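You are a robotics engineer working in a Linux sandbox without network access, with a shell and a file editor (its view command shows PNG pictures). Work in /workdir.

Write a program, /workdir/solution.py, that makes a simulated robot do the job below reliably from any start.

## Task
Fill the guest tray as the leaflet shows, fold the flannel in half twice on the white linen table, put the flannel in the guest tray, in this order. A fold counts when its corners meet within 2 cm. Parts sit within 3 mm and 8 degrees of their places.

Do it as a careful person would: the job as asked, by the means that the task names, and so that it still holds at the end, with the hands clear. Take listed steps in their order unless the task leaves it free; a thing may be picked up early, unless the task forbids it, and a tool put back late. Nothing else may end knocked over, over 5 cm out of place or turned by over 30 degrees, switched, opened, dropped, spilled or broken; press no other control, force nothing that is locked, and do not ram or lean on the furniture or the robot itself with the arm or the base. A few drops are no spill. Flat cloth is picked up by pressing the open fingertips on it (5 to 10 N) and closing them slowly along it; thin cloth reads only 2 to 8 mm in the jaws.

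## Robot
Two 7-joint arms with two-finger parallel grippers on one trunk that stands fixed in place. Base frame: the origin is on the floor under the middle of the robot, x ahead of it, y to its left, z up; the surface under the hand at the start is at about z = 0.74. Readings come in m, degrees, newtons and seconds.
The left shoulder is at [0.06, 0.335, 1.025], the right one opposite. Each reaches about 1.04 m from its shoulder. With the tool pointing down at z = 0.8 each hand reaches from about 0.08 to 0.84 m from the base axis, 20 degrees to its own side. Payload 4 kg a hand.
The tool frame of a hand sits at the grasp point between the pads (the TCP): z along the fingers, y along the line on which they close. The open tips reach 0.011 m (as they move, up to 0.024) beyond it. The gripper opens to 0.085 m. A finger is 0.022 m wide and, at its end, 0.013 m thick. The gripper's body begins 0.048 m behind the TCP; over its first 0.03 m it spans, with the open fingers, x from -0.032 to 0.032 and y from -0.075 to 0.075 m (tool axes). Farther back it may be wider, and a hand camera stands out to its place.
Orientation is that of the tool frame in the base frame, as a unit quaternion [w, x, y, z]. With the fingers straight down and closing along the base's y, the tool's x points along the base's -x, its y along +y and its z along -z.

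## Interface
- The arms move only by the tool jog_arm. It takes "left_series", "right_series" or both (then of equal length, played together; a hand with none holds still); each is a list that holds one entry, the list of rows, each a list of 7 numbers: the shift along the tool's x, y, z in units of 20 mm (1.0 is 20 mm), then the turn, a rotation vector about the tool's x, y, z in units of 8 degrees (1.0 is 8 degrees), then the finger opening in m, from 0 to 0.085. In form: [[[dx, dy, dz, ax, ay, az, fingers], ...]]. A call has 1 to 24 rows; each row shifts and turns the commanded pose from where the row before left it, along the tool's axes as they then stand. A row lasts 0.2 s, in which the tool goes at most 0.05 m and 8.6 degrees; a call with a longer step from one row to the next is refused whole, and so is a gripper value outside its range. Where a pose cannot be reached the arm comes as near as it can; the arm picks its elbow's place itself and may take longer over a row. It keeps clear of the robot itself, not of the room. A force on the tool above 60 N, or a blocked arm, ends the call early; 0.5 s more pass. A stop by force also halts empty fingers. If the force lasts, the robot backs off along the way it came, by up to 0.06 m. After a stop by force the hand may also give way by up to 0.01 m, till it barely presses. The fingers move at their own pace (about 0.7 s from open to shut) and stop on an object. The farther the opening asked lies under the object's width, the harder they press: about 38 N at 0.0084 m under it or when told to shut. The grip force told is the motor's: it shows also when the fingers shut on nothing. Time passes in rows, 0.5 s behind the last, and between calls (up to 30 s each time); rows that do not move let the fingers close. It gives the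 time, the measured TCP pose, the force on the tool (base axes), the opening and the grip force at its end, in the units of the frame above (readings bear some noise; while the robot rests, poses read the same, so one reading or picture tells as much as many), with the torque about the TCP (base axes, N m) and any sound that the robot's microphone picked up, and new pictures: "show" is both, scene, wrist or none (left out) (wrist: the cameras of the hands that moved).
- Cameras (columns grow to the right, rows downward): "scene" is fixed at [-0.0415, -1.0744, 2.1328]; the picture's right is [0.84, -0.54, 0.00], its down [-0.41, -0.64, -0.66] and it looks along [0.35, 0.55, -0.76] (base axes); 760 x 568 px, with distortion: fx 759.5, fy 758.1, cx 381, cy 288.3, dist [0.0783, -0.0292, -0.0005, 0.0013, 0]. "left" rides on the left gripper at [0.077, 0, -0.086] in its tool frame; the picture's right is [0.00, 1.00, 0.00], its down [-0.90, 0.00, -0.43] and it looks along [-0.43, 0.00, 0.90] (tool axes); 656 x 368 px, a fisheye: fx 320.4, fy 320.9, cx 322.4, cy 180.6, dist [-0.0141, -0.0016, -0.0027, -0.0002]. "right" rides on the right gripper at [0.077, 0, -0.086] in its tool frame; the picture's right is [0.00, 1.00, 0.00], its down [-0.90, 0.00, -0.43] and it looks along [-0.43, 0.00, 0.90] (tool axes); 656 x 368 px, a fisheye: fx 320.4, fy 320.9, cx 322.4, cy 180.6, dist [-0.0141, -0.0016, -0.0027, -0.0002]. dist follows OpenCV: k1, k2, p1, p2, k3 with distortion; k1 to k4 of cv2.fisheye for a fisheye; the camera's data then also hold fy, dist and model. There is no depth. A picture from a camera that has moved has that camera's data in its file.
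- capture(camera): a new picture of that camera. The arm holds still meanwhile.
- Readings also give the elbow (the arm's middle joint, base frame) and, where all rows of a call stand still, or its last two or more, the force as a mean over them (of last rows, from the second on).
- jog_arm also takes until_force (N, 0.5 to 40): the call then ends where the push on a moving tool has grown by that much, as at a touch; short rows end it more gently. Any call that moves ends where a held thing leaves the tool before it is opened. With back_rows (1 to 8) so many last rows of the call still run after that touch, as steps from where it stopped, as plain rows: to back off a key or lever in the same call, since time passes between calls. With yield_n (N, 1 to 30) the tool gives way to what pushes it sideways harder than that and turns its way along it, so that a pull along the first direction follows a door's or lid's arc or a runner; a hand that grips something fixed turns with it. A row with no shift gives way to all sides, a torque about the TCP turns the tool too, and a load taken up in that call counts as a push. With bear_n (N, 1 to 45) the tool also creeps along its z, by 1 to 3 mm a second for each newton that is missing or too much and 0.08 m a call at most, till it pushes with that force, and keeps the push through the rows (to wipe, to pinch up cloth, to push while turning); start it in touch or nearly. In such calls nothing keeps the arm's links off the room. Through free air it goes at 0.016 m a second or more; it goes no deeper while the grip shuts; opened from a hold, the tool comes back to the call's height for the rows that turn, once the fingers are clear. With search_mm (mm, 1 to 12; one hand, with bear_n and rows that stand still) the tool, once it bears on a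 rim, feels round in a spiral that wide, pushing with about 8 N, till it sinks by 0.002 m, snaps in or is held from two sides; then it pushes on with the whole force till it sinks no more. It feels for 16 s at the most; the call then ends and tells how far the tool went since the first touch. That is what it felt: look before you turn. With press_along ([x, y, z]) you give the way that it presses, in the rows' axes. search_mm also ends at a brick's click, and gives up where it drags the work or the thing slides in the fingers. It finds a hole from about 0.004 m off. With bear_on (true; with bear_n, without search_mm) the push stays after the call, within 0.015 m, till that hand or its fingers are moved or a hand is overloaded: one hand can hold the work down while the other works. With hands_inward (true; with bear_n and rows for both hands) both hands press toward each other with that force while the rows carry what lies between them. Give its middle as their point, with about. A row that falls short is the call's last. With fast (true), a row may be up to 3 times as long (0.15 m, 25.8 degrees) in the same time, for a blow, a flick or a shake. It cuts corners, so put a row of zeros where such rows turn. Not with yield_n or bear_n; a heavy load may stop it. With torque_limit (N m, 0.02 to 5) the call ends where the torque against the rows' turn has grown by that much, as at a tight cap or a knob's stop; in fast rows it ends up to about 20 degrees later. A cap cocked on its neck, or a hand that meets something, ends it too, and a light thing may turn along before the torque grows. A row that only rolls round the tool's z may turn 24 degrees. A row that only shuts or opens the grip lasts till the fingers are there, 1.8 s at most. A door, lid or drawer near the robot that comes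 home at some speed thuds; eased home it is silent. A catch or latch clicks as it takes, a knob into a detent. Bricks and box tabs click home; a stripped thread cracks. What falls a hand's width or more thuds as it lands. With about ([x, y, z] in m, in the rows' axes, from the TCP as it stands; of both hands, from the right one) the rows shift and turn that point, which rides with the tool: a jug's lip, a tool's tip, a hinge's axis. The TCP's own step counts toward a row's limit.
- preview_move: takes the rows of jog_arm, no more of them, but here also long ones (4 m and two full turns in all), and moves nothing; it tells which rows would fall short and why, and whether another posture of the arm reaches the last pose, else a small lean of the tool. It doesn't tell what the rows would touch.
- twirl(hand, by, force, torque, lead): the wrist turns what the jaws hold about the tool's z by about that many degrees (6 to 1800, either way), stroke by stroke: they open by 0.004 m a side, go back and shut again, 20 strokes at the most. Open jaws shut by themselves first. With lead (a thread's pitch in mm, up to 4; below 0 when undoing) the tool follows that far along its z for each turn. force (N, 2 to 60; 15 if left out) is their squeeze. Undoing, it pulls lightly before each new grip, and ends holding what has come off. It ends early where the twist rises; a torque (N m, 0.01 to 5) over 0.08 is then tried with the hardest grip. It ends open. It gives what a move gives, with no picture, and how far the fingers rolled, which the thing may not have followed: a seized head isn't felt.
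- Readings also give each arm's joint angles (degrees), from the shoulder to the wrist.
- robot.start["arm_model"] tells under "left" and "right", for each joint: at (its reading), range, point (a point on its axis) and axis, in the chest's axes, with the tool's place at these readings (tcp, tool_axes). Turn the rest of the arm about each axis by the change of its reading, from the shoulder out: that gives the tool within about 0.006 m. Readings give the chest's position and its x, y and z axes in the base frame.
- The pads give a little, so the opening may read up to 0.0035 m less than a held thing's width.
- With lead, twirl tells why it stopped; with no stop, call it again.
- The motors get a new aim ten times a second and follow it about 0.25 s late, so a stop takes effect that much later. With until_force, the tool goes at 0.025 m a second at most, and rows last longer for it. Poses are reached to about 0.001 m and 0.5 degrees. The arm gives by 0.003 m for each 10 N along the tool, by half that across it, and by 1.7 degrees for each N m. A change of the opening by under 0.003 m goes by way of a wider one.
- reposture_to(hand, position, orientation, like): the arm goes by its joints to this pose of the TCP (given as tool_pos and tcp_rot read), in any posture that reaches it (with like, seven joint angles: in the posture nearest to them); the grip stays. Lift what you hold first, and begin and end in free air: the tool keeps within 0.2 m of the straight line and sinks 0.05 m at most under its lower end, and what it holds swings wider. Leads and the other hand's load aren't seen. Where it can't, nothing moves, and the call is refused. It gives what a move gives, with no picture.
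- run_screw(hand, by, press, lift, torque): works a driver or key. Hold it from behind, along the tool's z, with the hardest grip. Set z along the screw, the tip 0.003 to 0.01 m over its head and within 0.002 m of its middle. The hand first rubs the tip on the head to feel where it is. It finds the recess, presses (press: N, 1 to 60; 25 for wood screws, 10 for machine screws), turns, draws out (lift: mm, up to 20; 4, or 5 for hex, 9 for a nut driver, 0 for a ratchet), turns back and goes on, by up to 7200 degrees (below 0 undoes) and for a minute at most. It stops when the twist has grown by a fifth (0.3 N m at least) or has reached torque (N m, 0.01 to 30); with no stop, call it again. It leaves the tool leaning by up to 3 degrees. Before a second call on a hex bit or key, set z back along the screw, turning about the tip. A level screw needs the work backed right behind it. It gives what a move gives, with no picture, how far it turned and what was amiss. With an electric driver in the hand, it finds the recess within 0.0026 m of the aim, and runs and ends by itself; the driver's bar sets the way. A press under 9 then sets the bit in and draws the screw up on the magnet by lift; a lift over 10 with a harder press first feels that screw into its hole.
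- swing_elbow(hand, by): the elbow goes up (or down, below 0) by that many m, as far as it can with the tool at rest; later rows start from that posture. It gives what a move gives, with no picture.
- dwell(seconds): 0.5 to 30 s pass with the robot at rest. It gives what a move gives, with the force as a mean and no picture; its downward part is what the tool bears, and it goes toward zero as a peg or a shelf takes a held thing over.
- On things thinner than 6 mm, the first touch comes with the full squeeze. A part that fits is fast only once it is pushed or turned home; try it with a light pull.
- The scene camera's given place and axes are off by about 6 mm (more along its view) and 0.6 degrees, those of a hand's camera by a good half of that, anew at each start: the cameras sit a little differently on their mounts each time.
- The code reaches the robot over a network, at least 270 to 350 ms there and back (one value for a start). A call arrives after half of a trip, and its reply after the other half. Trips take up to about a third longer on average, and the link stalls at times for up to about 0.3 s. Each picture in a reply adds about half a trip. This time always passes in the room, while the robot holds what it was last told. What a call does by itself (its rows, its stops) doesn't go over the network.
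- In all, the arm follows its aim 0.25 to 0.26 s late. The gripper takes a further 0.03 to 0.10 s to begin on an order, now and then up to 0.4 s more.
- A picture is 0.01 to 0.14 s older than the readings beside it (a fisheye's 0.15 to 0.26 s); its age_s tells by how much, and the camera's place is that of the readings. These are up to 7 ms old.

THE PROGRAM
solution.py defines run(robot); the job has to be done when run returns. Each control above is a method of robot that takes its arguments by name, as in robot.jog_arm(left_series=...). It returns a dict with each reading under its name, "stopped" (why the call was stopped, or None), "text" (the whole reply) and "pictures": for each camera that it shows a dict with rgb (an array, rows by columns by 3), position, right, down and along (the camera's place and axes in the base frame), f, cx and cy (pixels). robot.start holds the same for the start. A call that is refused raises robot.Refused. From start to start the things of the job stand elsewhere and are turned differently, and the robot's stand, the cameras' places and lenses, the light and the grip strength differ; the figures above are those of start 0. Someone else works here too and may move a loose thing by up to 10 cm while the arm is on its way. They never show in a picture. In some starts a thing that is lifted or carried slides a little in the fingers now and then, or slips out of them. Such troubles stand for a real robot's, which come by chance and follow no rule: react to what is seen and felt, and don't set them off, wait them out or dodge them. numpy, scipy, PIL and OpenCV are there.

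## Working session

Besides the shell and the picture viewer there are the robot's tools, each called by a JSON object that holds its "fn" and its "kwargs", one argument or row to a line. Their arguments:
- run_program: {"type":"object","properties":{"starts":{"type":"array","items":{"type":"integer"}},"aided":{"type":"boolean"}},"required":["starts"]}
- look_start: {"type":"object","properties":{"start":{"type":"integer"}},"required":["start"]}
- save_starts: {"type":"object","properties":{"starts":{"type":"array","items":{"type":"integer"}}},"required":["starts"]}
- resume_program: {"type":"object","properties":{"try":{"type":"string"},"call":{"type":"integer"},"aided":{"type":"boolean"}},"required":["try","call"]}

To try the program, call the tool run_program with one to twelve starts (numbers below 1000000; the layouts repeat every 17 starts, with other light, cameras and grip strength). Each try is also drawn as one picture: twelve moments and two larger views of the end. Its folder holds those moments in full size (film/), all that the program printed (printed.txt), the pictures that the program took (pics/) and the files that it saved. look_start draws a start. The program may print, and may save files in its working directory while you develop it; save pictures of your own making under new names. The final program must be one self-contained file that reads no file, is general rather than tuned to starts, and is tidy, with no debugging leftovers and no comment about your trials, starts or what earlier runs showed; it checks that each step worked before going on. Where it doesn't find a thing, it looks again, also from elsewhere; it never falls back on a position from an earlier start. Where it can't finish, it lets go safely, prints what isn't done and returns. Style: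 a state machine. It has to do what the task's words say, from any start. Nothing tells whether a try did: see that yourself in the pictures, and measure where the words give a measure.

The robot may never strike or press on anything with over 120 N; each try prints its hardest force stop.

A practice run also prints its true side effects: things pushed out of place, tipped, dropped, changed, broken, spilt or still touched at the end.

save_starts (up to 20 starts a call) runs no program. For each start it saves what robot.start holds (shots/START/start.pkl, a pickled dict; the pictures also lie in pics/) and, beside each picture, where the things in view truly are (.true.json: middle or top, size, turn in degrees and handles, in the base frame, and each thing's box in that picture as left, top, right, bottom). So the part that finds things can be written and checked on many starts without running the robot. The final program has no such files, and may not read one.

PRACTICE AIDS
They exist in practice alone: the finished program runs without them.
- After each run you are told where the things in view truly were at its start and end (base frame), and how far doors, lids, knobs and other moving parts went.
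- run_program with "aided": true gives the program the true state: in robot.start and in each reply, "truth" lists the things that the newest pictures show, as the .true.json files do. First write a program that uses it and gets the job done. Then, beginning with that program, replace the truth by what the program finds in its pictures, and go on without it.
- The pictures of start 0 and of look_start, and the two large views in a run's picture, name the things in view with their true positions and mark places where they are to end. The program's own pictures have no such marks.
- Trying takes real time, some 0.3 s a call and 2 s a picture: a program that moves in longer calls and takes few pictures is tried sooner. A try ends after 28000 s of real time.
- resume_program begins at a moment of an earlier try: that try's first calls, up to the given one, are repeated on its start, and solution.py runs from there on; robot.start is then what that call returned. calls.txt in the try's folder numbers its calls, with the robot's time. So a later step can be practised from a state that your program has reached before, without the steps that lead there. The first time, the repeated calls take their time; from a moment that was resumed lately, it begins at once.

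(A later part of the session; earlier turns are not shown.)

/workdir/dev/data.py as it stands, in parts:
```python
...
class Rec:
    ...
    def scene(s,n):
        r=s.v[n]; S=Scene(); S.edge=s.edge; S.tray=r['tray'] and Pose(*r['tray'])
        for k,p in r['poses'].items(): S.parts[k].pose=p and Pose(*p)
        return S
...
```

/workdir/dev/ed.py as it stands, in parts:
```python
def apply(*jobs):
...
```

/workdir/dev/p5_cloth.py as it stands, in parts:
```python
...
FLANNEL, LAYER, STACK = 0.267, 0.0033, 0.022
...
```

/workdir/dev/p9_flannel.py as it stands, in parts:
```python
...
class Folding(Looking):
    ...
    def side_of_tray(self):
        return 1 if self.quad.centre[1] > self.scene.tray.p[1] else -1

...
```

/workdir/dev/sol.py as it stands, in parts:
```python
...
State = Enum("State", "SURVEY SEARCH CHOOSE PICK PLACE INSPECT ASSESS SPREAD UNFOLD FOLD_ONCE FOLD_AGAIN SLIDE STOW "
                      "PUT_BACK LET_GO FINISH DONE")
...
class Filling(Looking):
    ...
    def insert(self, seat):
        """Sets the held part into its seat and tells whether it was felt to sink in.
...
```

```bash
cd /workdir && cat dev/p6_scene.py dev/p7_motion.py
```

```text
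# ---------------------------------------------------------------------------
# What is known of the table
# ---------------------------------------------------------------------------

class Setback(Exception):
    """A step did not turn out as it should."""


class Scene:
    """The places of the table's edge, the tray, the parts and the flannel, kept up to date from views."""

    def __init__(self):
        self.edge = None
        self.tray = None
        self.flannel = None
        self.filled = False
        self.parts = {part.name: part for part in leaflet_parts()}

    def seats(self, part):
        """The poses in which a part is in its place; the lid and the soap go by what holds them."""
        seat = self.tray * Pose(part.seat, rot("z", 90))
        holder = self.holder(part)
        if holder:
            seat = seat.shifted((holder.pose.p - self.tray(holder.seat)) * [1, 1, 0] * (0.5 if part.drop else 1))
        return [seat, seat * Pose(R=rot("z", 180))] if part.oblong else [seat]

    def holder(self, part):
        return next((other for other in self.parts.values()
                     if other.seat[:2] == part.seat[:2] and other.seat[2] < part.seat[2] and self.seated(other)), None)

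    def seated(self, part):
        """Whether the part is known to be in its place; all but the soap are guided there by their seats."""
        def fits(seat):
            miss = part.pose(part.middle) - seat(part.middle)
            return (np.linalg.norm(miss[:2]) < play and abs(miss[2]) < 0.004
                    and (part.pose.angle_to(seat) if part.oblong else part.pose.lean) < 7)

        play = 0.005 if not part.drop else 0.0035 if self.filled else 0.0025
        return part.pose is not None and any(map(fits, self.seats(part)))

    def waiting(self):
        """The parts that are not in their places."""
        return [part for part in self.parts.values() if not self.seated(part)]

    def next_part(self):
        """The part to take next: one that has fallen over, else the leaflet's next; of the bottles, the one that goes farthest."""
        def rank(part):
            return (part.pose.lean < 7, part.step, not self.over_tray(part.pose.p),
                    -np.linalg.norm(self.tray(part.seat) - shoulder("right")))

        return min(self.waiting(), key=rank, default=None)

    def neighbours(self, part):
        """The parts that may be in the hand's way to a part, the nearest first."""
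        distances = {other: np.linalg.norm(other.pose(other.middle) - part.pose(part.middle))
                     for other in self.parts.values() if other is not part and not self.covered(other)}
        return [other for other in sorted(distances, key=distances.get) if distances[other] < 0.08]

    def covered(self, part):
        """Whether another part lies on this one."""
        offsets = [other.pose(other.middle) - part.pose(part.middle) for other in self.parts.values() if other.pose]
        return any(np.linalg.norm(offset[:2]) < 0.025 and offset[2] > 0.005 for offset in offsets)

    def stops(self, part):
        """Free points at which a part can be set down for a while: in the compartment, and the nearest on the table."""
        taken = [other.pose(other.middle)[:2] for other in self.parts.values() if other.pose and other is not part]
        taken += [] if self.flannel is None else list(self.flannel)
        spots = [on_table((self.edge + x, y)) for x, y in product((0.16, 0.24, 0.32), np.arange(-0.56, 0.0, 0.07))]
        spots = sorted((spot for spot in spots if not self.over_tray(spot, 0.06)),
                       key=lambda spot: np.linalg.norm(spot - part.pose.p))
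        return [spot for spot in [self.tray(COMPARTMENT)] + spots
                if all(np.linalg.norm(spot[:2] - xy) > 0.085 for xy in taken)][:5]

    def over_tray(self, point, margin=0.0):
        return bool(np.all(np.abs(self.tray.inverse()(point)[:2]) < TRAY_HALF + margin))

    def in_compartment(self, places):
        """Whether all the places lie within the walls of the flannel's compartment."""
        local = self.tray.inverse()([on_table(xy) for xy in places]) - COMPARTMENT
        return bool(np.all(np.abs(local[:, :2]) < WALL))

    def clouds(self):
        """The bodies of the parts whose places are known."""
        return [part.pose(cloud) for part in self.parts.values() if part.pose for cloud in part.bodies]

    def before(self, views, part, pose):
        """The bodies of the other parts that may hide a part at `pose` in the views."""
        def nearer(other):
            return any(np.linalg.norm(other.pose(other.middle) - view.pose.p) < np.linalg.norm(pose(part.middle) - view.pose.p)
                       for view in views)

        return [other.pose(cloud) for other in self.parts.values() if other.pose and other is not part and nearer(other)
                for cloud in other.bodies]

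    def clutter(self, moving=None):
        clutter = Clutter(self.edge)
        for offset, prism in TRAY_PRISMS:
            clutter.add(self.tray * Pose(offset), [prism], 0.002 if prism.wall else 0.008)
        for part in self.parts.values():
            if part.pose and part is not moving:
                clutter.add(part.pose, part.prisms, 0.008 if moving and part is self.holder(moving) else 0.0)
        return clutter

    def move_tray(self, pose):
        """Notes a new pose of the tray; what is in it has gone along."""
        for part in self.parts.values():
            if self.tray and part.pose and self.over_tray(part.pose.p):
                part.pose = pose * self.tray.inverse() * part.pose
        self.tray = pose

    def find_tray(self, views):
        guess = spot_tray(views)
        if guess is None:
            raise Setback("the tray is not in sight")
        self.move_tray(fit(views, TRAY_EDGES, guess, TURNING, (14, 8, 4)).pose)

    def check_tray(self, views, others=()):
        """Fits the tray anew; the others are what may hide it besides the parts."""
        match = fit(views, TRAY_EDGES, self.tray, TURNING, (8, 4, 2.5, 2), self.clouds() + list(others))
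        if match.share < 0.55 and match.count > 30:
            raise Setback("the tray is not where it was")
        if match.count > 120:
            self.move_tray(match.pose)

    def check_part(self, views, part):
        """Fits a part anew near its known place and tells whether it is there."""
        match = confirm(views, part, part.pose, self.before(views, part, part.pose))
        part.pose = match.pose if match else part.pose
        return match is not None

    def region(self):
        """The corners of the part of the table that things may get to."""
        return np.array([(self.edge, WORKSPACE[0][1]), (self.edge + 0.66, self.tray.p[1] + 0.4)])

    def find_standing(self, views, part):
        """Looks for a part that stands on the table, and notes its pose if there is no doubt about it."""
        part.pose = None
        spots = spot_part(views, part, 0, 0.0, self.region(), self.clouds() + [self.tray(TRAY_BODY)])
        matches = [confirm(views, part, spot, self.before(views, part, spot)) for spot in spots if not self.over_tray(spot.p)]
        best = max(filter(None, matches), key=lambda match: match.share, default=None)
        part.pose = best.pose if best and best.share > 0.6 else None

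    def sightings(self, views, part, region):
        """The poses, of any kind, in which the part shows in the region: the likeliest first, and one for each place."""
        part.pose, options = None, []
        tray = self.tray(TRAY_BODY)[:, :2]
        on_tray = np.array([np.maximum(region[0], tray.min(0)), np.minimum(region[1], tray.max(0))])
        supports = {0.0: region}
        if np.all(on_tray[1] > on_tray[0]):
            supports.update(dict.fromkeys((TRAY_FLOOR, TRAY_DECK, part.seat[2]), on_tray))
        for rest, height in product(part.rests, supports):
            others = (self.clouds() if part.white else []) + ([] if height else [self.tray(TRAY_BODY)])
            for spot in spot_part(views, part, rest, height, supports[height], others):
                for play, bonus in ((0.0, 0.08), (RISING, 0.04), (TIPPING, 0.0)):
                    match = confirm(views, part, spot, self.before(views, part, spot), play)
                    if match and match.share > 0.55:
                        options.append((match.share + bonus + 0.08 * (match.pose.lean < 45), match.pose))
        poses = []
        for _, pose in sorted(options, key=first_of, reverse=True):
            if all(np.linalg.norm(pose(part.middle) - other(part.middle)) > 0.05 for other in poses):
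                poses.append(pose)
        return poses

    def find_flannel(self, views, height=LAYER):
        """Notes the flannel's outline on the table and tells whether it is seen."""
        region = ((self.edge + 0.01, WORKSPACE[0][1]), (self.edge + 0.5, WORKSPACE[1][1]))
        outline = flannel_outline(views, region, self.clouds() + [self.tray(TRAY_BODY)], height)
        self.flannel = self.flannel if outline is None else outline
        return outline is not None


# ---------------------------------------------------------------------------
# Moving
# ---------------------------------------------------------------------------

PARK = {hand: Pose((0.42, 0.5 * side, 1.02), pointing(0)) for hand, side in SIDE.items()}


class Arms:
    """The robot's controls, in terms of poses."""

    def __init__(self, robot):
        self.robot, self.reply = robot, robot.start
        self.cameras = {hand: Camera() for hand in SIDE}
        self.opening = {hand: min(WIDE, self.gap(hand)) for hand in SIDE}

    def tool(self, hand):
        w, x, y, z = self.reply[f"{hand}_tcp_rot"]
        return Pose(self.reply[f"{hand}_tool_pos"], Rotation.from_quat([x, y, z, w]).as_matrix())

    def gap(self, hand):
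        return self.reply[f"{hand}_finger_gap"]

    def joints(self, hand):
        return self.reply[f"{hand}_joint angles"]

    def view(self, hand):
        return View(self.reply["pictures"][hand], self.cameras[hand], self.tool(hand), self.gap(hand))

    def wrench(self, hand):
        return np.array([self.reply[f"{hand}_contact_force"], self.reply[f"{hand}_wrist_torque"]])

    def call(self, control, **arguments):
        try:
            self.reply = getattr(self.robot, control)(**arguments)
        except self.robot.Refused as refusal:
            raise Setback(f"{control} was refused: {refusal}") from None

    def follow(self, ways, step=0.04, still=0, look=False, **options):
        """Moves the hands together through their waypoints and tells whether they got to the end.

        A waypoint is a pose, or a pose and the opening to have on the way to it.
        """
        poses = {hand: self.tool(hand) for hand in ways}
        rows = {hand: [] for hand in ways}
        for points in zip(*ways.values()):
            legs = {}
            for hand, point in zip(ways, points):
                goal, opening = point if isinstance(point, tuple) else (point, self.opening[hand])
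                legs[hand] = (goal.p - poses[hand].p, Rotation.from_matrix(poses[hand].R.T @ goal.R).as_rotvec())
                self.opening[hand] = min(WIDE, opening)
            count = max(1, *(int(np.ceil(max(np.linalg.norm(shift) / step, np.linalg.norm(turn) / np.radians(8))))
                             for shift, turn in legs.values()))
            for (hand, (shift, turn)), _ in product(legs.items(), range(count)):
                local = np.r_[poses[hand].R.T @ shift, turn] / count
                poses[hand] = poses[hand] * nudge(local)
                rows[hand].append(([*(local[:3] / 0.02), *(np.degrees(local[3:]) / 8), self.opening[hand]], poses[hand]))
        for hand in ways:
            rows[hand] += [([0] * 6 + [self.opening[hand]], poses[hand])] * max(still, 3 * look)
        total = len(rows[hand])
        calls = np.array_split(np.arange(total), -(-total // 24))
        for call in calls:
            series = {f"{hand}_series": [[[float(v) for v in rows[hand][i][0]] for i in call]] for hand in ways}
            if look and call is calls[-1]:
                series["show"] = "wrist"
            aims = {hand: rows[hand][call[-1]][1] for hand in ways}
            self.call("jog_arm", **series, **options)
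            astray = any(np.linalg.norm(self.tool(hand).p - aim.p) > 0.012 or self.tool(hand).angle_to(aim) > 4
                         for hand, aim in aims.items())
            if self.reply["stopped"] or (astray and "bear_n" not in options):
                return False
        return True

    def move(self, ways, **options):
        if not self.follow(ways, **options):
            raise Setback(self.reply["stopped"] or "an arm fell short")

    def touch(self, hand, goal, force=3.0, step=0.01):
        """Moves slowly towards `goal` and tells whether something was met on the way."""
        return not self.follow({hand: [goal]}, step=step, until_force=force)

    def settle(self, hand, goal):
        """Trims the hand's place till it is right over or at `goal`."""
        for _ in range(4):
            if np.linalg.norm((self.tool(hand).p - goal.p)[:2]) > 0.0005:
                self.move({hand: [goal]}, still=2)

    def grip(self, hand, opening, still=2, look=False):
        self.follow({hand: [(self.tool(hand), opening)]}, still=still, look=look)

    def bear(self, hand, force, way):
        """Lowers the hand, by `way` or so, till it bears down with `force`."""
        tool = self.tool(hand)
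        self.move({hand: [tool]}, still=3 + int(way / 0.003), bear_n=force, press_along=(-tool.R[2]).tolist())

    def way_to(self, hand, goal, floor=0.0):
        """Waypoints to `goal` that keep the TCP at the height `floor` or above on the way."""
        start = self.tool(hand)
        high = [pose.raised(max(0.0, floor - pose.p[2])) for pose in (start, goal)]
        q = self.joints(hand)
        way = sweep(hand, *high, wrist_roll=q[6] + q[4] * np.cos(np.radians(q[5])))
        return high[:1] * bool(floor > start.p[2]) + way + [goal] * bool(floor > goal.p[2])

    def travel(self, goals, floor=CRUISE + 0.035, opening=None, look=False):
        """Takes the hands to their goals through free air, mending an arm's posture if need be."""
        ways = {hand: self.way_to(hand, goal, floor) for hand, goal in goals.items()}
        length = max(map(len, ways.values()))
        ways = {hand: [(pose, self.opening[hand] if opening is None else opening)
                       for pose in way + way[-1:] * (length - len(way))] for hand, way in ways.items()}
        arrived = self.follow(ways, look=look)
        if self.reply["stopped"]:
            raise Setback(self.reply["stopped"])
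        if any([self.mend_posture(hand, goal, floor, arrived) for hand, goal in goals.items()]) or not arrived:
            self.follow({hand: [goal] for hand, goal in goals.items()}, still=2)
            self.move({hand: [goal] for hand, goal in goals.items()}, look=look)

    def poised(self, hand):
        """Whether the elbow is up and no joint is wound near to its end."""
        return bool(np.all(np.abs(self.joints(hand)) < (110, 180, 65, 180, 125, 180, 165)))

    def mend_posture(self, hand, goal, floor, arrived):
        """Raises a drooping elbow and unwinds a twisted arm; tells whether the arm was moved."""
        if arrived and self.poised(hand):
            return False
        self.call("swing_elbow", hand=hand, by=0.4)
        self.grip(hand, self.opening[hand], still=3)
        if self.poised(hand) and (arrived or self.follow({hand: self.way_to(hand, goal, floor)})):
            return True
        high = goal.raised(max(0.0, floor + 0.05 - goal.p[2]))
        self.follow({hand: [self.tool(hand).raised(max(0.0, floor + 0.05 - self.tool(hand).p[2]))]})
        x, y, z, w = Rotation.from_matrix(high.R).as_quat()
        try:
            self.call("reposture_to", hand=hand, position=high.p.tolist(), orientation=[w, x, y, z],
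                      like=posture(hand, high)[0].tolist())
        except Setback:
            if not arrived:
                raise
        return True
```

```bash
cd /workdir && cat dev/p8_job.py; cat dev/x_log.py; cat dev/build.sh
```

```text
# ---------------------------------------------------------------------------
# The job
# ---------------------------------------------------------------------------

State = Enum("State", "SURVEY SEARCH CHOOSE PICK PLACE INSPECT ASSESS SPREAD UNFOLD FOLD_ONCE FOLD_AGAIN SLIDE STOW "
                      "PUT_BACK LET_GO FINISH DONE")

# Where both hands look first (place, facing, slant), and where the right one looks for parts.
OVERVIEW = [{"right": ((0.62, -0.16), 90, 0), "left": ((0.62, 0.26), -90, 0)},
            {"right": ((0.62, -0.42), 90, -5), "left": ((0.56, 0.15), 0, 0)}]
LOOKOUTS = [((0.62, -0.16), 90, 0), ((0.62, -0.42), 90, -5), ((0.78, -0.35), 0, 15),
            ((0.5, -0.52), -80, 0), ((0.52, -0.42), 0, -15), ((0.58, -0.12), 10, -5)]
RIM_ROUNDING = 0.0035         # a part that rests on the rim of its seat has sunk by less than this
SQUEEZE = 0.009               # the fingers are told to close this much more than a part is wide
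SLIP = 0.035                  # a part may have slid down in the fingers by this much


class Looking:
    """Finds things and keeps the scene up to date."""

    def __init__(self, robot):
        self.arms, self.scene = Arms(robot), Scene()

    def look_from(self, goals):
        self.arms.travel(goals, opening=WIDE, look=True)
        return [self.arms.view(hand) for hand in goals]

    def overlook(self, outlooks):
        return self.look_from({hand: gaze(on_table(xy), facing, 0.44, slant)
                               for hand, (xy, facing, slant) in outlooks.items()})

    def park(self, hand):
        if np.linalg.norm(self.arms.tool(hand).p - PARK[hand].p) > 0.02:
            self.arms.travel({hand: PARK[hand]})

    def withdraw(self, hand):
        """Opens a hand that is down among the things and takes it straight up."""
        arms = self.arms
        if arms.tool(hand).p[2] < CRUISE:
            arms.follow({hand: [arms.tool(hand).raised(0.004)]})
            arms.grip(hand, arms.gap(hand) + 0.02)
            arms.follow({hand: [arms.tool(hand).raised(0.12)]})

    def look_down(self, target, distance, swing=(0.0, 0.0)):
        """A view from as straight over the target as either hand gets, or with the look swung by so many degrees to x and y."""
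        def price(option):
            hand, turn, slant = option
            return strain(hand, pose(*option)) + abs(turn) / 200 + slant / 10 - SIDE[hand] * target[1]

        def pose(hand, turn, slant):
            facing = azimuth(target - shoulder(hand)) + turn
            ahead, left = swing @ rot("z", facing)[:2, :2]
            return gaze(target, facing, distance, slant + ahead, left)

        best = min(product(SIDE, range(-60, 61, 30), (0, 10, 20, 30)), key=price)
        self.park(OTHER[best[0]])
        return self.look_from({best[0]: pose(*best)})

    def see_tray(self):
        """Makes sure of the tray's place."""
        scene = self.scene
        views = self.look_down(scene.tray.p, 0.36)
        try:
            scene.check_tray(views)
        except Setback:
            scene.find_tray(views + self.overlook(OVERVIEW[0]))
            scene.check_tray(self.look_down(scene.tray.p, 0.36))

    def look_round(self, target, hand=None):
        """Close views of the target from three sides, as far as the hand gets there."""
        hand = hand or ("left" if target[1] > 0.1 else "right")
        radial, views = azimuth(target - shoulder(hand)), []
        self.park(OTHER[hand])
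        for turn, slant in ((-70, -20), (0, 20), (70, -20)):
            options = {gaze(target, radial + (turn + t) * SIDE[hand], 0.28, s): abs(t) / 100 + abs(s - slant) / 30
                       for t in range(-40, 41, 20) for s in range(-20, 41, 10)}
            best = min(options, key=lambda tool: strain(hand, tool) + cramp(hand, tool) + options[tool])
            if np.isfinite(strain(hand, best)):
                views += self.look_from({hand: best})
        return views

    def look_over(self, hand):
        """Views all over the hand's side of the table."""
        self.park(OTHER[hand])
        return [view for (x, y), facing, slant in LOOKOUTS
                for view in self.overlook({hand: ((x, -SIDE[hand] * y), -SIDE[hand] * facing, slant)})]

    def survey(self):
        """Finds the table's edge, the tray and the flannel, and calibrates the cameras on the tray."""
        scene = self.scene = Scene()
        self.arms.cameras = {hand: Camera() for hand in SIDE}
        views = [view for outlooks in OVERVIEW for view in self.overlook(outlooks)]
        scene.find_tray(views)
        for hand in SIDE:
            views += self.look_round(scene.tray((0.02, 0.0, 0.02)), hand)
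        views += self.overlook({"right": LOOKOUTS[4]})
        scene.edge = find_table_edge(views)
        match = fit(views, TRAY_EDGES, scene.tray, TURNING, (20, 14, 8, 5, 3, 2, 2), calibrate=True)
        if match.share < 0.8 or scene.edge is None:
            raise Setback("the pictures of the tray do not agree")
        scene.move_tray(match.pose)
        scene.find_flannel(views[:4])
        return State.SEARCH

    def search(self):
        """Finds all the parts that are not in their places."""
        scene = self.scene
        self.see_tray()
        views, waiting = self.look_over("right"), scene.waiting()
        for part in waiting:
            if not (part.pose and scene.check_part(views, part)):
                scene.find_standing(views, part)
        for part in waiting:
            if not (part.pose or self.track_down(views, part) or self.track_down(self.look_over("left"), part)):
                raise Setback(f"the {part.name} is not in sight")
        return State.CHOOSE if len(waiting) == len(scene.parts) else State.INSPECT

    def track_down(self, views, part):
        """Takes a close look wherever the part seems to be in the views and at its seat; tells whether it was found."""
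        guesses = self.scene.sightings(views, part, self.scene.region())[:3] + self.scene.seats(part)[:1]
        return any(self.examine(part, guess(part.middle)) for guess in guesses)

    def examine(self, part, place):
        """Looks for the part close to a place, in any pose, and tells whether it is there."""
        poses = self.scene.sightings(self.look_round(place), part, place[:2] + [[-0.07], [0.07]])
        part.pose = poses[0] if poses else None
        return bool(poses)


class Filling(Looking):
    """The steps that bring the parts to their seats."""

    part = wanted = carry = hold = source = None

    def plan(self, part, aside=False):
        """The next carry for a part: to its seat, or to a stop if it has fallen, is hard to get there or is to go aside."""
        scene, source, clutter = self.scene, part.pose, self.scene.clutter(part)
        hands = SIDE if scene.over_tray(source.p) or source.p[1] > scene.tray.p[1] else ["right"]
        if source.lean > 35:
            return (plan_turn(hands, part, source.lean if source.lean < 110 else 90, scene.stops(part), clutter)
                    or plan_turn(hands, part, 0, scene.stops(part), clutter))
        sunk = np.linalg.norm(source.p - scene.seats(part)[0].p) < 0.012
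        direct = None if aside or source.lean > 5 else plan_carry(hands, part, source, scene.seats(part), clutter, sunk)
        if direct and (direct.price < 3 or sunk):
            return direct
        for stop in scene.stops(part):
            goals = [Pose(stop, rot("z", scene.tray.yaw + yaw)) for yaw in ((90, -90) if part.oblong else (0,))]
            first = plan_carry(hands, part, source, goals, clutter, sunk)
            second = first and direct and plan_carry(SIDE, part, first.goal, scene.seats(part), clutter)
            if first and not direct or second and max(first.price, second.price) + 1 < direct.price:
                return first
        return direct

    def choose(self):
        """Plans a carry for the next part or, if the hand can't get at it, for one that is in the way."""
        part = self.wanted = self.wanted if self.wanted in self.scene.waiting() else self.scene.next_part()
        if part is None:
            return State.INSPECT
        for self.part in [part] + self.scene.neighbours(part):
            self.carry = self.plan(self.part, aside=self.part is not part)
            if self.carry:
                return State.PICK
        raise Setback(f"there is no way to take the {part.name}")

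    def pick(self):
        """Looks at the part once more, takes it and lifts it."""
        arms, part, carry = self.arms, self.part, self.carry
        hand, planned = carry.hand, part.pose
        self.park(OTHER[hand])
        if not self.scene.check_part(self.look_from({hand: aloft(carry.pick, part, planned)}), part):
            part.pose = None
            raise Setback(f"the {part.name} is not where it was")
        if np.linalg.norm(part.pose.p - planned.p) > 0.006 or part.pose.angle_to(planned) > 5:
            return State.CHOOSE
        self.hold, self.source = carry.pick.inverse() * planned, part.pose
        tool, part.pose = self.tool_for(self.source), None
        arms.move({hand: [(aloft(tool, part, self.source), carry.opening)]})
        if arms.touch(hand, tool):
            raise Setback(f"the fingers met something on the way to the {part.name}")
        arms.move({hand: [tool]})
        arms.grip(hand, max(0.0, carry.width - SQUEEZE))
        if not self.holding():
            raise Setback(f"the fingers did not close on the {part.name}")
        self.wanted = None if part is self.wanted else self.wanted
        arms.move({hand: [aloft(tool, part, self.source)]})
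        return State.PLACE

    def tool_for(self, pose):
        """The tool's pose that gives the held part this pose."""
        return pose * self.hold.inverse()

    def holding(self):
        return max(0.001, self.carry.width - 0.007) < self.arms.gap(self.carry.hand) < self.carry.width + 0.004

    def place(self):
        """Carries the part to its goal, puts it there and looks whether it stays."""
        arms, scene, part, carry = self.arms, self.scene, self.part, self.carry
        hand, goal = carry.hand, scene.tray.inverse() * carry.goal
        final = np.linalg.norm(goal.p - part.seat) < 0.01
        arms.travel({hand: aloft(carry.place, part, carry.goal)}, look=True)
        if not self.holding():
            raise Setback(f"the {part.name} has left the fingers")
        view = arms.view(hand)
        scene.check_tray([view], [(view.tool * self.hold)(cloud) for cloud in part.bodies])
        goal = scene.tray * goal
        if final and not part.drop:
            trusted = self.insert(goal)
        else:
            trusted = True
            self.set_down(goal, part.drop * final)
        self.release(goal)
        view = arms.view(hand)
        part.pose = goal
        scene.check_tray([view])
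        if trusted and scene.check_part([view], part) and (scene.seated(part) or not final):
            return State.CHOOSE
        return State.CHOOSE if self.examine(part, goal(part.middle)) else State.SEARCH

    def lower(self, tool):
        """Lowers the held part towards the tool pose and tells whether it met something just short of that."""
        if self.arms.touch(self.carry.hand, tool.raised(SLIP)):
            raise Setback(f"something is in the way of the {self.part.name}")
        return self.arms.touch(self.carry.hand, tool, step=0.005)

    def set_down(self, pose, drop=0.0):
        """Lowers the held part till it stands at `pose`, or hangs `drop` over it."""
        arms, hand, tool = self.arms, self.carry.hand, self.tool_for(pose)
        if not (self.lower(tool.raised(0.01)) or arms.touch(hand, tool.raised(drop or -0.003), step=0.003)) and drop:
            arms.settle(hand, tool.raised(drop))

    def insert(self, seat):
        """Sets the held part into its seat and tells whether it was felt to sink in.

        Where it lands on the rim, the torque tells which way to shift.
        """
        arms, hand, depth, tool = self.arms, self.carry.hand, self.part.depth, self.tool_for(seat)
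        rim, shift = tool.p[2] + depth, np.zeros(3)
        if self.lower(tool.raised(depth + 0.008)):
            rim = arms.tool(hand).p[2]
        for _ in range(3):
            tool = tool.raised(rim + 0.007 - tool.p[2])
            arms.move({hand: [tool, tool.shifted(shift)]}, still=1)
            tool, idle = tool.shifted(shift), arms.wrench(hand)
            arms.bear(hand, 7, depth + 0.007)
            now = arms.tool(hand)
            if now.p[2] < rim - RIM_ROUNDING:
                return True
            force, torque = arms.wrench(hand) - idle
            torque -= np.cross((now * self.hold).p - now.p, force)
            rim, shift = max(rim, now.p[2]), 0.0015 * unit(np.cross(torque, UP))
        return False

    def release(self, pose):
        """Lets go of the part, which stands at `pose`, and looks down at it."""
        arms, hand = self.arms, self.carry.hand
        tool = arms.tool(hand).raised(0.002 * (arms.wrench(hand)[0, 2] > 1.5))
        arms.move({hand: [tool, (tool, self.carry.width + PLACE_PLAY)]}, still=2)
        arms.move({hand: [tool.raised(0.04), aloft(tool, self.part, pose)]}, step=0.02)
        arms.grip(hand, WIDE, look=True)

    def put_back(self):
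        """Returns the part, if it is still held, to where it was taken from."""
        if self.holding():
            self.arms.travel({self.carry.hand: aloft(self.tool_for(self.source), self.part, self.source)})
            self.set_down(self.source)
            self.release(self.source)
        return State.LET_GO


# ---- development logging (not part of the final program) ----
import pickle, sys, time, traceback
LOG = open('log.txt', 'w'); REC = []; CUR = {}
def L(*a):
    print('%6.1f' % CUR['job'].arms.reply['t'], *a, file=LOG, flush=True)
def ps(P): return None if P is None else (P.p, P.R)
def mm(v): return '[' + ' '.join('%.1f' % (x * 1e3) for x in v) + ']'
def dg(R): return '[' + ' '.join('%.1f' % x for x in np.degrees(Rotation.from_matrix(R).as_rotvec())) + ']'
_view = Arms.view
def view(self, hand):
    v = _view(self, hand); j = CUR['job']; v.n = len(REC)
    REC.append(dict(hand=hand, pic={k: x for k, x in self.reply['pictures'][hand].items()}, p=v.tool.p, R=v.tool.R, gap=v.opening, t=self.reply['t'],
                    tag=sys._getframe(1).f_code.co_name + '<' + sys._getframe(2).f_code.co_name, state=CUR.get('state'), part=j.part and j.part.name, hold=ps(j.hold), tray=ps(j.scene.tray),
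                    poses={n: ps(p.pose) for n, p in j.scene.parts.items()}, truth=self.reply.get('truth'), flannel=j.scene.flannel, folds=j.folds, call=CUR['calls']))
    L('view', v.n, hand, 'call', CUR['calls']); return v
Arms.view = view
_call = Arms.call
def call(self, control, **k):
    _call(self, control, **k); CUR['calls'] += 1; reply = self.reply; hands = [h for h in SIDE if h + '_series' in k or k.get('hand') == h]
    if control != 'jog_arm': L('  ' + control)
    if reply['stopped'] or any(np.linalg.norm(reply[h + '_contact_force']) > 2.5 for h in hands) or 'short' in reply['text']:
        L('  call', CUR['calls'], (reply['stopped'] or '').split('hand): ')[-1][:28], *['%s %s F%s T%s gap %.1f' % (h[0], mm(self.tool(h).p), list(map(float, reply[h + '_contact_force'])), list(map(float, reply[h + '_wrist_torque'])), self.gap(h) * 1e3) for h in hands])
    TEXT.write('--- %d\n%s\n' % (CUR['calls'], reply['text']))
TEXT = open('texts.txt', 'w'); Arms.call = call
_fit = fit
def fit(views, edges, pose, play, *a, **k):
    m = _fit(views, edges, pose, play, *a, **k); who = sys._getframe(1).f_code.co_name
    if who == 'confirm': who = sys._getframe(2).f_code.co_name
    if who not in ('sightings', 'find_standing', '<listcomp>'):
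        fr = k.get('frame') or Pose(pose.p)
        d = fr.inverse() * m.pose * pose.inverse() * fr
        name = 'tray' if edges is TRAY_EDGES else next((n for n, p in CUR['job'].scene.parts.items() if p.edges[1:] and p.edges[1] is edges[-1] or p.edges is edges), '?')
        L('  fit', who, name, [getattr(v, 'n', None) for v in views], 'share %.2f n %d' % (m.share, m.count), 'd', mm(d.p), dg(d.R))
    return m
def traced(name):
    f = getattr(Job, name)
    def g(self, *a):
        CUR['state'] = name; L(name.upper(), 'call', CUR['calls'])
        try: r = f(self, *a)
        except Setback as e:
            L('SETBACK', e); raise
        if name == 'assess':
            q = self.quad; L('  quad', self.folds, mm(q.centre), mm(q.sides), 'yaw %.1f blunt 0 ragged %.1f area %.2f' % (q.yaw, q.raggedness * 1e3, cv2.contourArea(self.scene.flannel.astype(np.float32)) / FLANNEL ** 2), r.name)
        if name == 'choose' and r is State.PICK:
            c = self.carry; L('  plan', self.part.name, c.hand, 'price %.1f tilt %.0f' % (c.price, 180 - c.pick.lean), '>%.0f' % (180 - c.place.lean), 'w %.3f lean %.0f>%.0f' % (c.width, self.part.pose.lean, c.goal.lean), 'facing %.0f>%.0f' % (facing_of(c.pick), facing_of(c.place)), 'from', mm(self.part.pose.p), 'to', mm(c.goal.p))
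        return r
    setattr(Job, name, g)
for s in State:
    if hasattr(Job, s.name.lower()): traced(s.name.lower())
_sightings = Scene.sightings
def sightings(self, views, part, region):
    t0 = time.process_time(); r = _sightings(self, views, part, region)
    L('  sightings', part.name, [v.n for v in views], '%.0fs' % (time.process_time() - t0), *['%s lean %.0f' % (mm(p(part.middle)), p.lean) for p in r[:3]]); return r
Scene.sightings = sightings
_rub = Job.rub
def rub(self, hand, *a, **k):
    try: _rub(self, hand, *a, **k)
    finally: L('  pinch', hand, 'gap %.1f' % (self.arms.gap(hand) * 1e3), 'tip', mm(self.arms.tool(hand)((0, 0, .024))))
Job.rub = rub
_steps = layer_steps
def layer_steps(view, corner, axes, height):
    r = _steps(view, corner, axes, height); j = CUR['job']; REC[-1]['corner'] = (on_table(corner, height - STACK * j.folds / 2 + .007), axes[0])
    REC[-1]['state'] = ('in1', 'out1')[int(axes[0][1] * j.side > 0)] if j.folds == 1 else 'tray' if j.scene.over_tray(on_table(j.quad.centre)) else 'table'
    L('  steps', REC[-1]['state'], mm(r), '%.1f' % (1e3 * np.linalg.norm(np.maximum(r - .0025, 0)))); return r
def run(robot):
    j = CUR['job'] = Job(robot); CUR['calls'] = 0
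    try: globals().get('dev_run', Job.run)(j)
    except Exception as e:
        traceback.print_exc(file=LOG); LOG.flush(); print('EXC', repr(e)[:150])
    finally:
        for r in REC: r['pic']['rgb'] = cv2.imencode('.png', np.asarray(r['pic']['rgb']))[1]
        pickle.dump(dict(views=REC, cams={h: (c.mount, c.white) for h, c in j.arms.cameras.items()}, tray=ps(j.scene.tray), edge=j.scene.edge), open('rec.pkl', 'wb'))
cd /workdir && cat dev/p[1-9]_*.py > dev/sol.py && cat dev/sol.py $1 > solution.py && python3 dev/lint.py solution.py
```

```bash
cd /workdir && cp -r dev old/dev_0305 && python3 - <<'EOF'
import sys; sys.path.insert(0,'dev')
from ed import *
apply(('p9_flannel.py', [
("HEM_LOSS = 0.065", "HEM_LOSS = 0.061"),
("""# In the second fold the inner layer comes out longer than the outer one.  To share that out between both
# ends of the strip, the first fold lays its hem this far away from the tray.
SHEAR = {1: 0.008, -1: -0.017}
SHORT = {1: 0.006, -1: 0.013}
MEETING = 0.018
""", """# In the second fold the inner layer comes out longer than the outer one.  To share that out, the first fold
# lays its hem a little to the left, and the second one stops short; both go by the side of the tray.
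SHEAR = {1: 0.007, -1: -0.016}
SHORT = {1: 0.0, -1: 0.012}
MEETING = 0.019               # the corners of a good fold lie nearer together than this
"""),
("        self.side = self.side_of_tray()\n", "        self.side = 1 if self.quad.centre[1] > self.scene.tray.p[1] else -1\n"),
("""    def side_of_tray(self):
        return 1 if self.quad.centre[1] > self.scene.tray.p[1] else -1

""", ""),
("0.0012 * inside + 0.0004 * self.refolds", "0.001 * inside + 0.0004 * self.refolds"),
("State.ASSESS: 32, State.LET_GO: 24", "State.ASSESS: 90, State.LET_GO: 30"),
]), ('p5_cloth.py', [
("FLANNEL, LAYER, STACK = 0.267, 0.0033, 0.022\n", "FLANNEL, LAYER = 0.267, 0.0033     # its width and its thickness\nSTACK = 0.022                 # how high its top layer lies when it is folded twice\n"),
]))
EOF
echo 0 > tmp/variant.txt; sh dev/build.sh dev/x_log.py; cat dev/csum.py; cat dev/psum.py; cat dev/brief.sh; cat dev/order.sh
```

```text
import sys,re
# usage: csum.py RUN starts... : compact story of the cloth
for st in sys.argv[2:]:
    o=[]; n=0
    for l in open(f'/workdir/runs/{sys.argv[1]}_start{st}/log.txt'):
        f=[float(x) for x in re.findall(r'-?\d+\.\d+',l)]; w=l.split()
        if 'variant' in l: o.append(w[-1])
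        if ' steps ' in l: o.append('%s %.0f,%.0f'%(w[2][:2],f[1],f[2]))
        if ' quad 0' in l: o.append('.' if w[-1]=='SPREAD' else '|' if w[-1]=='FOLD_ONCE' else '0'+w[-1])
        elif ' quad ' in l: o.append('Q%s(%.0f %.0f %.0f %.0f r%.0f)%s;'%(w[2],*f[3:7],f[8],{'FOLD_AGAIN':''}.get(w[-1],w[-1][:4])))
        if 'SETBACK' in l: o.append('!'+l.split('SETBACK')[1].strip()[-22:])
    print(st,' '.join(o))
import sys,re,pickle,numpy as np
sys.path.insert(0,'/workdir/dev')
NAMES={'green bottle':'small lotion bottle','blue bottle':'small conditioner bottle','orange bottle':'small shampoo bottle','jar':'cotton pad jar','lid':'jar lid','tumbler':'rinsing tumbler','dish':'guest soap dish','soap':'guest soap'}
run=sys.argv[1]
for s in sys.argv[2:]:
    d=f'/workdir/runs/{run}_start{s}/'; V=pickle.load(open(d+'rec.pkl','rb'))['views']; out=[]
    for l in open(d+'log.txt'):
        w=l.split()
        if len(w)<2: continue
        if w[1]=='view':
            T=V[int(w[2])]['tray']
            if T and abs(T[1]@T[1].T-np.eye(3)).max()>2e-3: out.append('BLOWN'); break
        if w[1]=='plan':
            m=re.search(r'plan (\w+).* (left|right) price (\S+) tilt (\d+) >(\d+).*lean (\d+)>(\d+).* to \[\S+ \S+ (\S+)\]',l)
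            out.append('%s/%s%s'%(m[1][:3],m[2][0],m[3] if float(m[3])>2.5 else '')+('(%s>%s)'%(m[6],m[7]) if int(m[6])>0 else ''))
        elif w[1]=='INJECT' and w[2] in('drop','slide','soap'): out.append('*'+w[2].upper()+(w[-1] if w[2]=='slide' else ''))
        elif w[1]=='SETBACK': out.append('!'+' '.join(w[2:])[:34]+'!')
        elif w[1] in('SEARCH','INSPECT','ASSESS'):
            out.append(w[1][:1]+'@%.0f'%float(w[0]))
            if w[1]=='ASSESS': break
        elif w[1]=='reposture_to': out.append('rp')
        elif w[1]=='FINISH': out.append('FIN@%.0f'%float(w[0]))
        elif w[1]=='sightings':
            m=re.search(r'sightings (.*?) (\[[0-9, ]*\]) \d+s ?(?:\[(.*?)\] lean (\d+))?',l); vs=eval(m[2])
            t=[t for n in vs for t in V[n]['truth'] or [] if t['name']==NAMES[m[1]]]
            e='-' if not m[3] else 'l'+m[4] if not t else 'e%.0f,l%s/%d'%(np.linalg.norm(np.array(m[3].split(),float)-np.array(t[0]['centre'])*1e3),m[4],t[0]['tilt'])
            out.append(('W' if len(vs)>3 else 'C')+m[1][:1]+'{'+e+'}')
    print(s+':',' '.join(out)[:1300])
r=$1; shift
for s in "$@"; do echo -n "== $s: "; grep "quad\|  short \|pinch \|variant\|SETBACK\|FETCH\|UNFOLD\|sweep\|Error\|Setback" runs/${r}_start$s/log.txt | awk '{ if ($2=="pinch") printf "%s%s ", substr($3,1,1), $5; else if ($2=="short") printf "[%s%+.0f] ", substr($3,1,1), $4; else if ($2=="quad") {gsub(/[\[\]]/,""); if ($3==0) printf "q0(a%s r%.0f) ", $17, $15; else printf "q%s(%.0f %.0f %.0f %.0f r%.0f) ", $3,$6,$7,$8,$9,$15} else if ($2=="sweep") printf "\n%s\n",$0; else if ($2=="UNFOLD"||$2=="FETCH") printf "\n  %s ",$2; else printf "%s %s %s %s %s %s | ", $2,$3,$4,$5,$6,$7 }'; echo; done
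cd /workdir; for d in runs/$1_start*; do echo "${d##*start} $(grep -h variant $d/log.txt | awk '{print $3}')"; done | sort -k2 | awk '{print $1}' | tr '\n' ' '
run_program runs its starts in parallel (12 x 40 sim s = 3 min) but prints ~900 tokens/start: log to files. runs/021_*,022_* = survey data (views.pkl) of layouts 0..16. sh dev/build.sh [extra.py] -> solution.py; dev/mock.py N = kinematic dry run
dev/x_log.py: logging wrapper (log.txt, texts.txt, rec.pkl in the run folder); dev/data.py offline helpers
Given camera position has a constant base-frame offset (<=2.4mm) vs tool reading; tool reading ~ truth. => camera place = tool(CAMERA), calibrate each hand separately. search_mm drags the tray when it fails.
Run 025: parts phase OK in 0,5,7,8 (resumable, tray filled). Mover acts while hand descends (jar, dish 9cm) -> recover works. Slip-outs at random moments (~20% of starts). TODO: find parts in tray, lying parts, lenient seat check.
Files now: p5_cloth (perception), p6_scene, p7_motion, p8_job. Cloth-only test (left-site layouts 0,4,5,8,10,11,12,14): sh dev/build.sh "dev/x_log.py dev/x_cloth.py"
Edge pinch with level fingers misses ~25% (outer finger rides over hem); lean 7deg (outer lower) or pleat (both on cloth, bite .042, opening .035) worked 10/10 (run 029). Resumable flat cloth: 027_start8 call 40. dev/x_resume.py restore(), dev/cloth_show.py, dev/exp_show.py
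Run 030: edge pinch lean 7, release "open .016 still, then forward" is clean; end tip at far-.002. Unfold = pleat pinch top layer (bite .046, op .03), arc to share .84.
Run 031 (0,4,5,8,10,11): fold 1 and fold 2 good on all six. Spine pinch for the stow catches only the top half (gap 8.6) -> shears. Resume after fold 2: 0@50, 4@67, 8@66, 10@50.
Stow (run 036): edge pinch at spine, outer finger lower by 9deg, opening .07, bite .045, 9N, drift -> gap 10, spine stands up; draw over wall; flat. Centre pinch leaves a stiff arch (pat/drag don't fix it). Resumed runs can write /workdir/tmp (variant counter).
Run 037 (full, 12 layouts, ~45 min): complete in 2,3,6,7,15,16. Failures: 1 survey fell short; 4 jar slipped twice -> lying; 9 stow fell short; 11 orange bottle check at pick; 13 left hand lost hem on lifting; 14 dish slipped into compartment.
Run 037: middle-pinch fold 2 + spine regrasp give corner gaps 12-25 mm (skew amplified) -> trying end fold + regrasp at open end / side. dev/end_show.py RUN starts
Run 038: one-handed END fold shears the strip's layers (25 mm) - bad.
```

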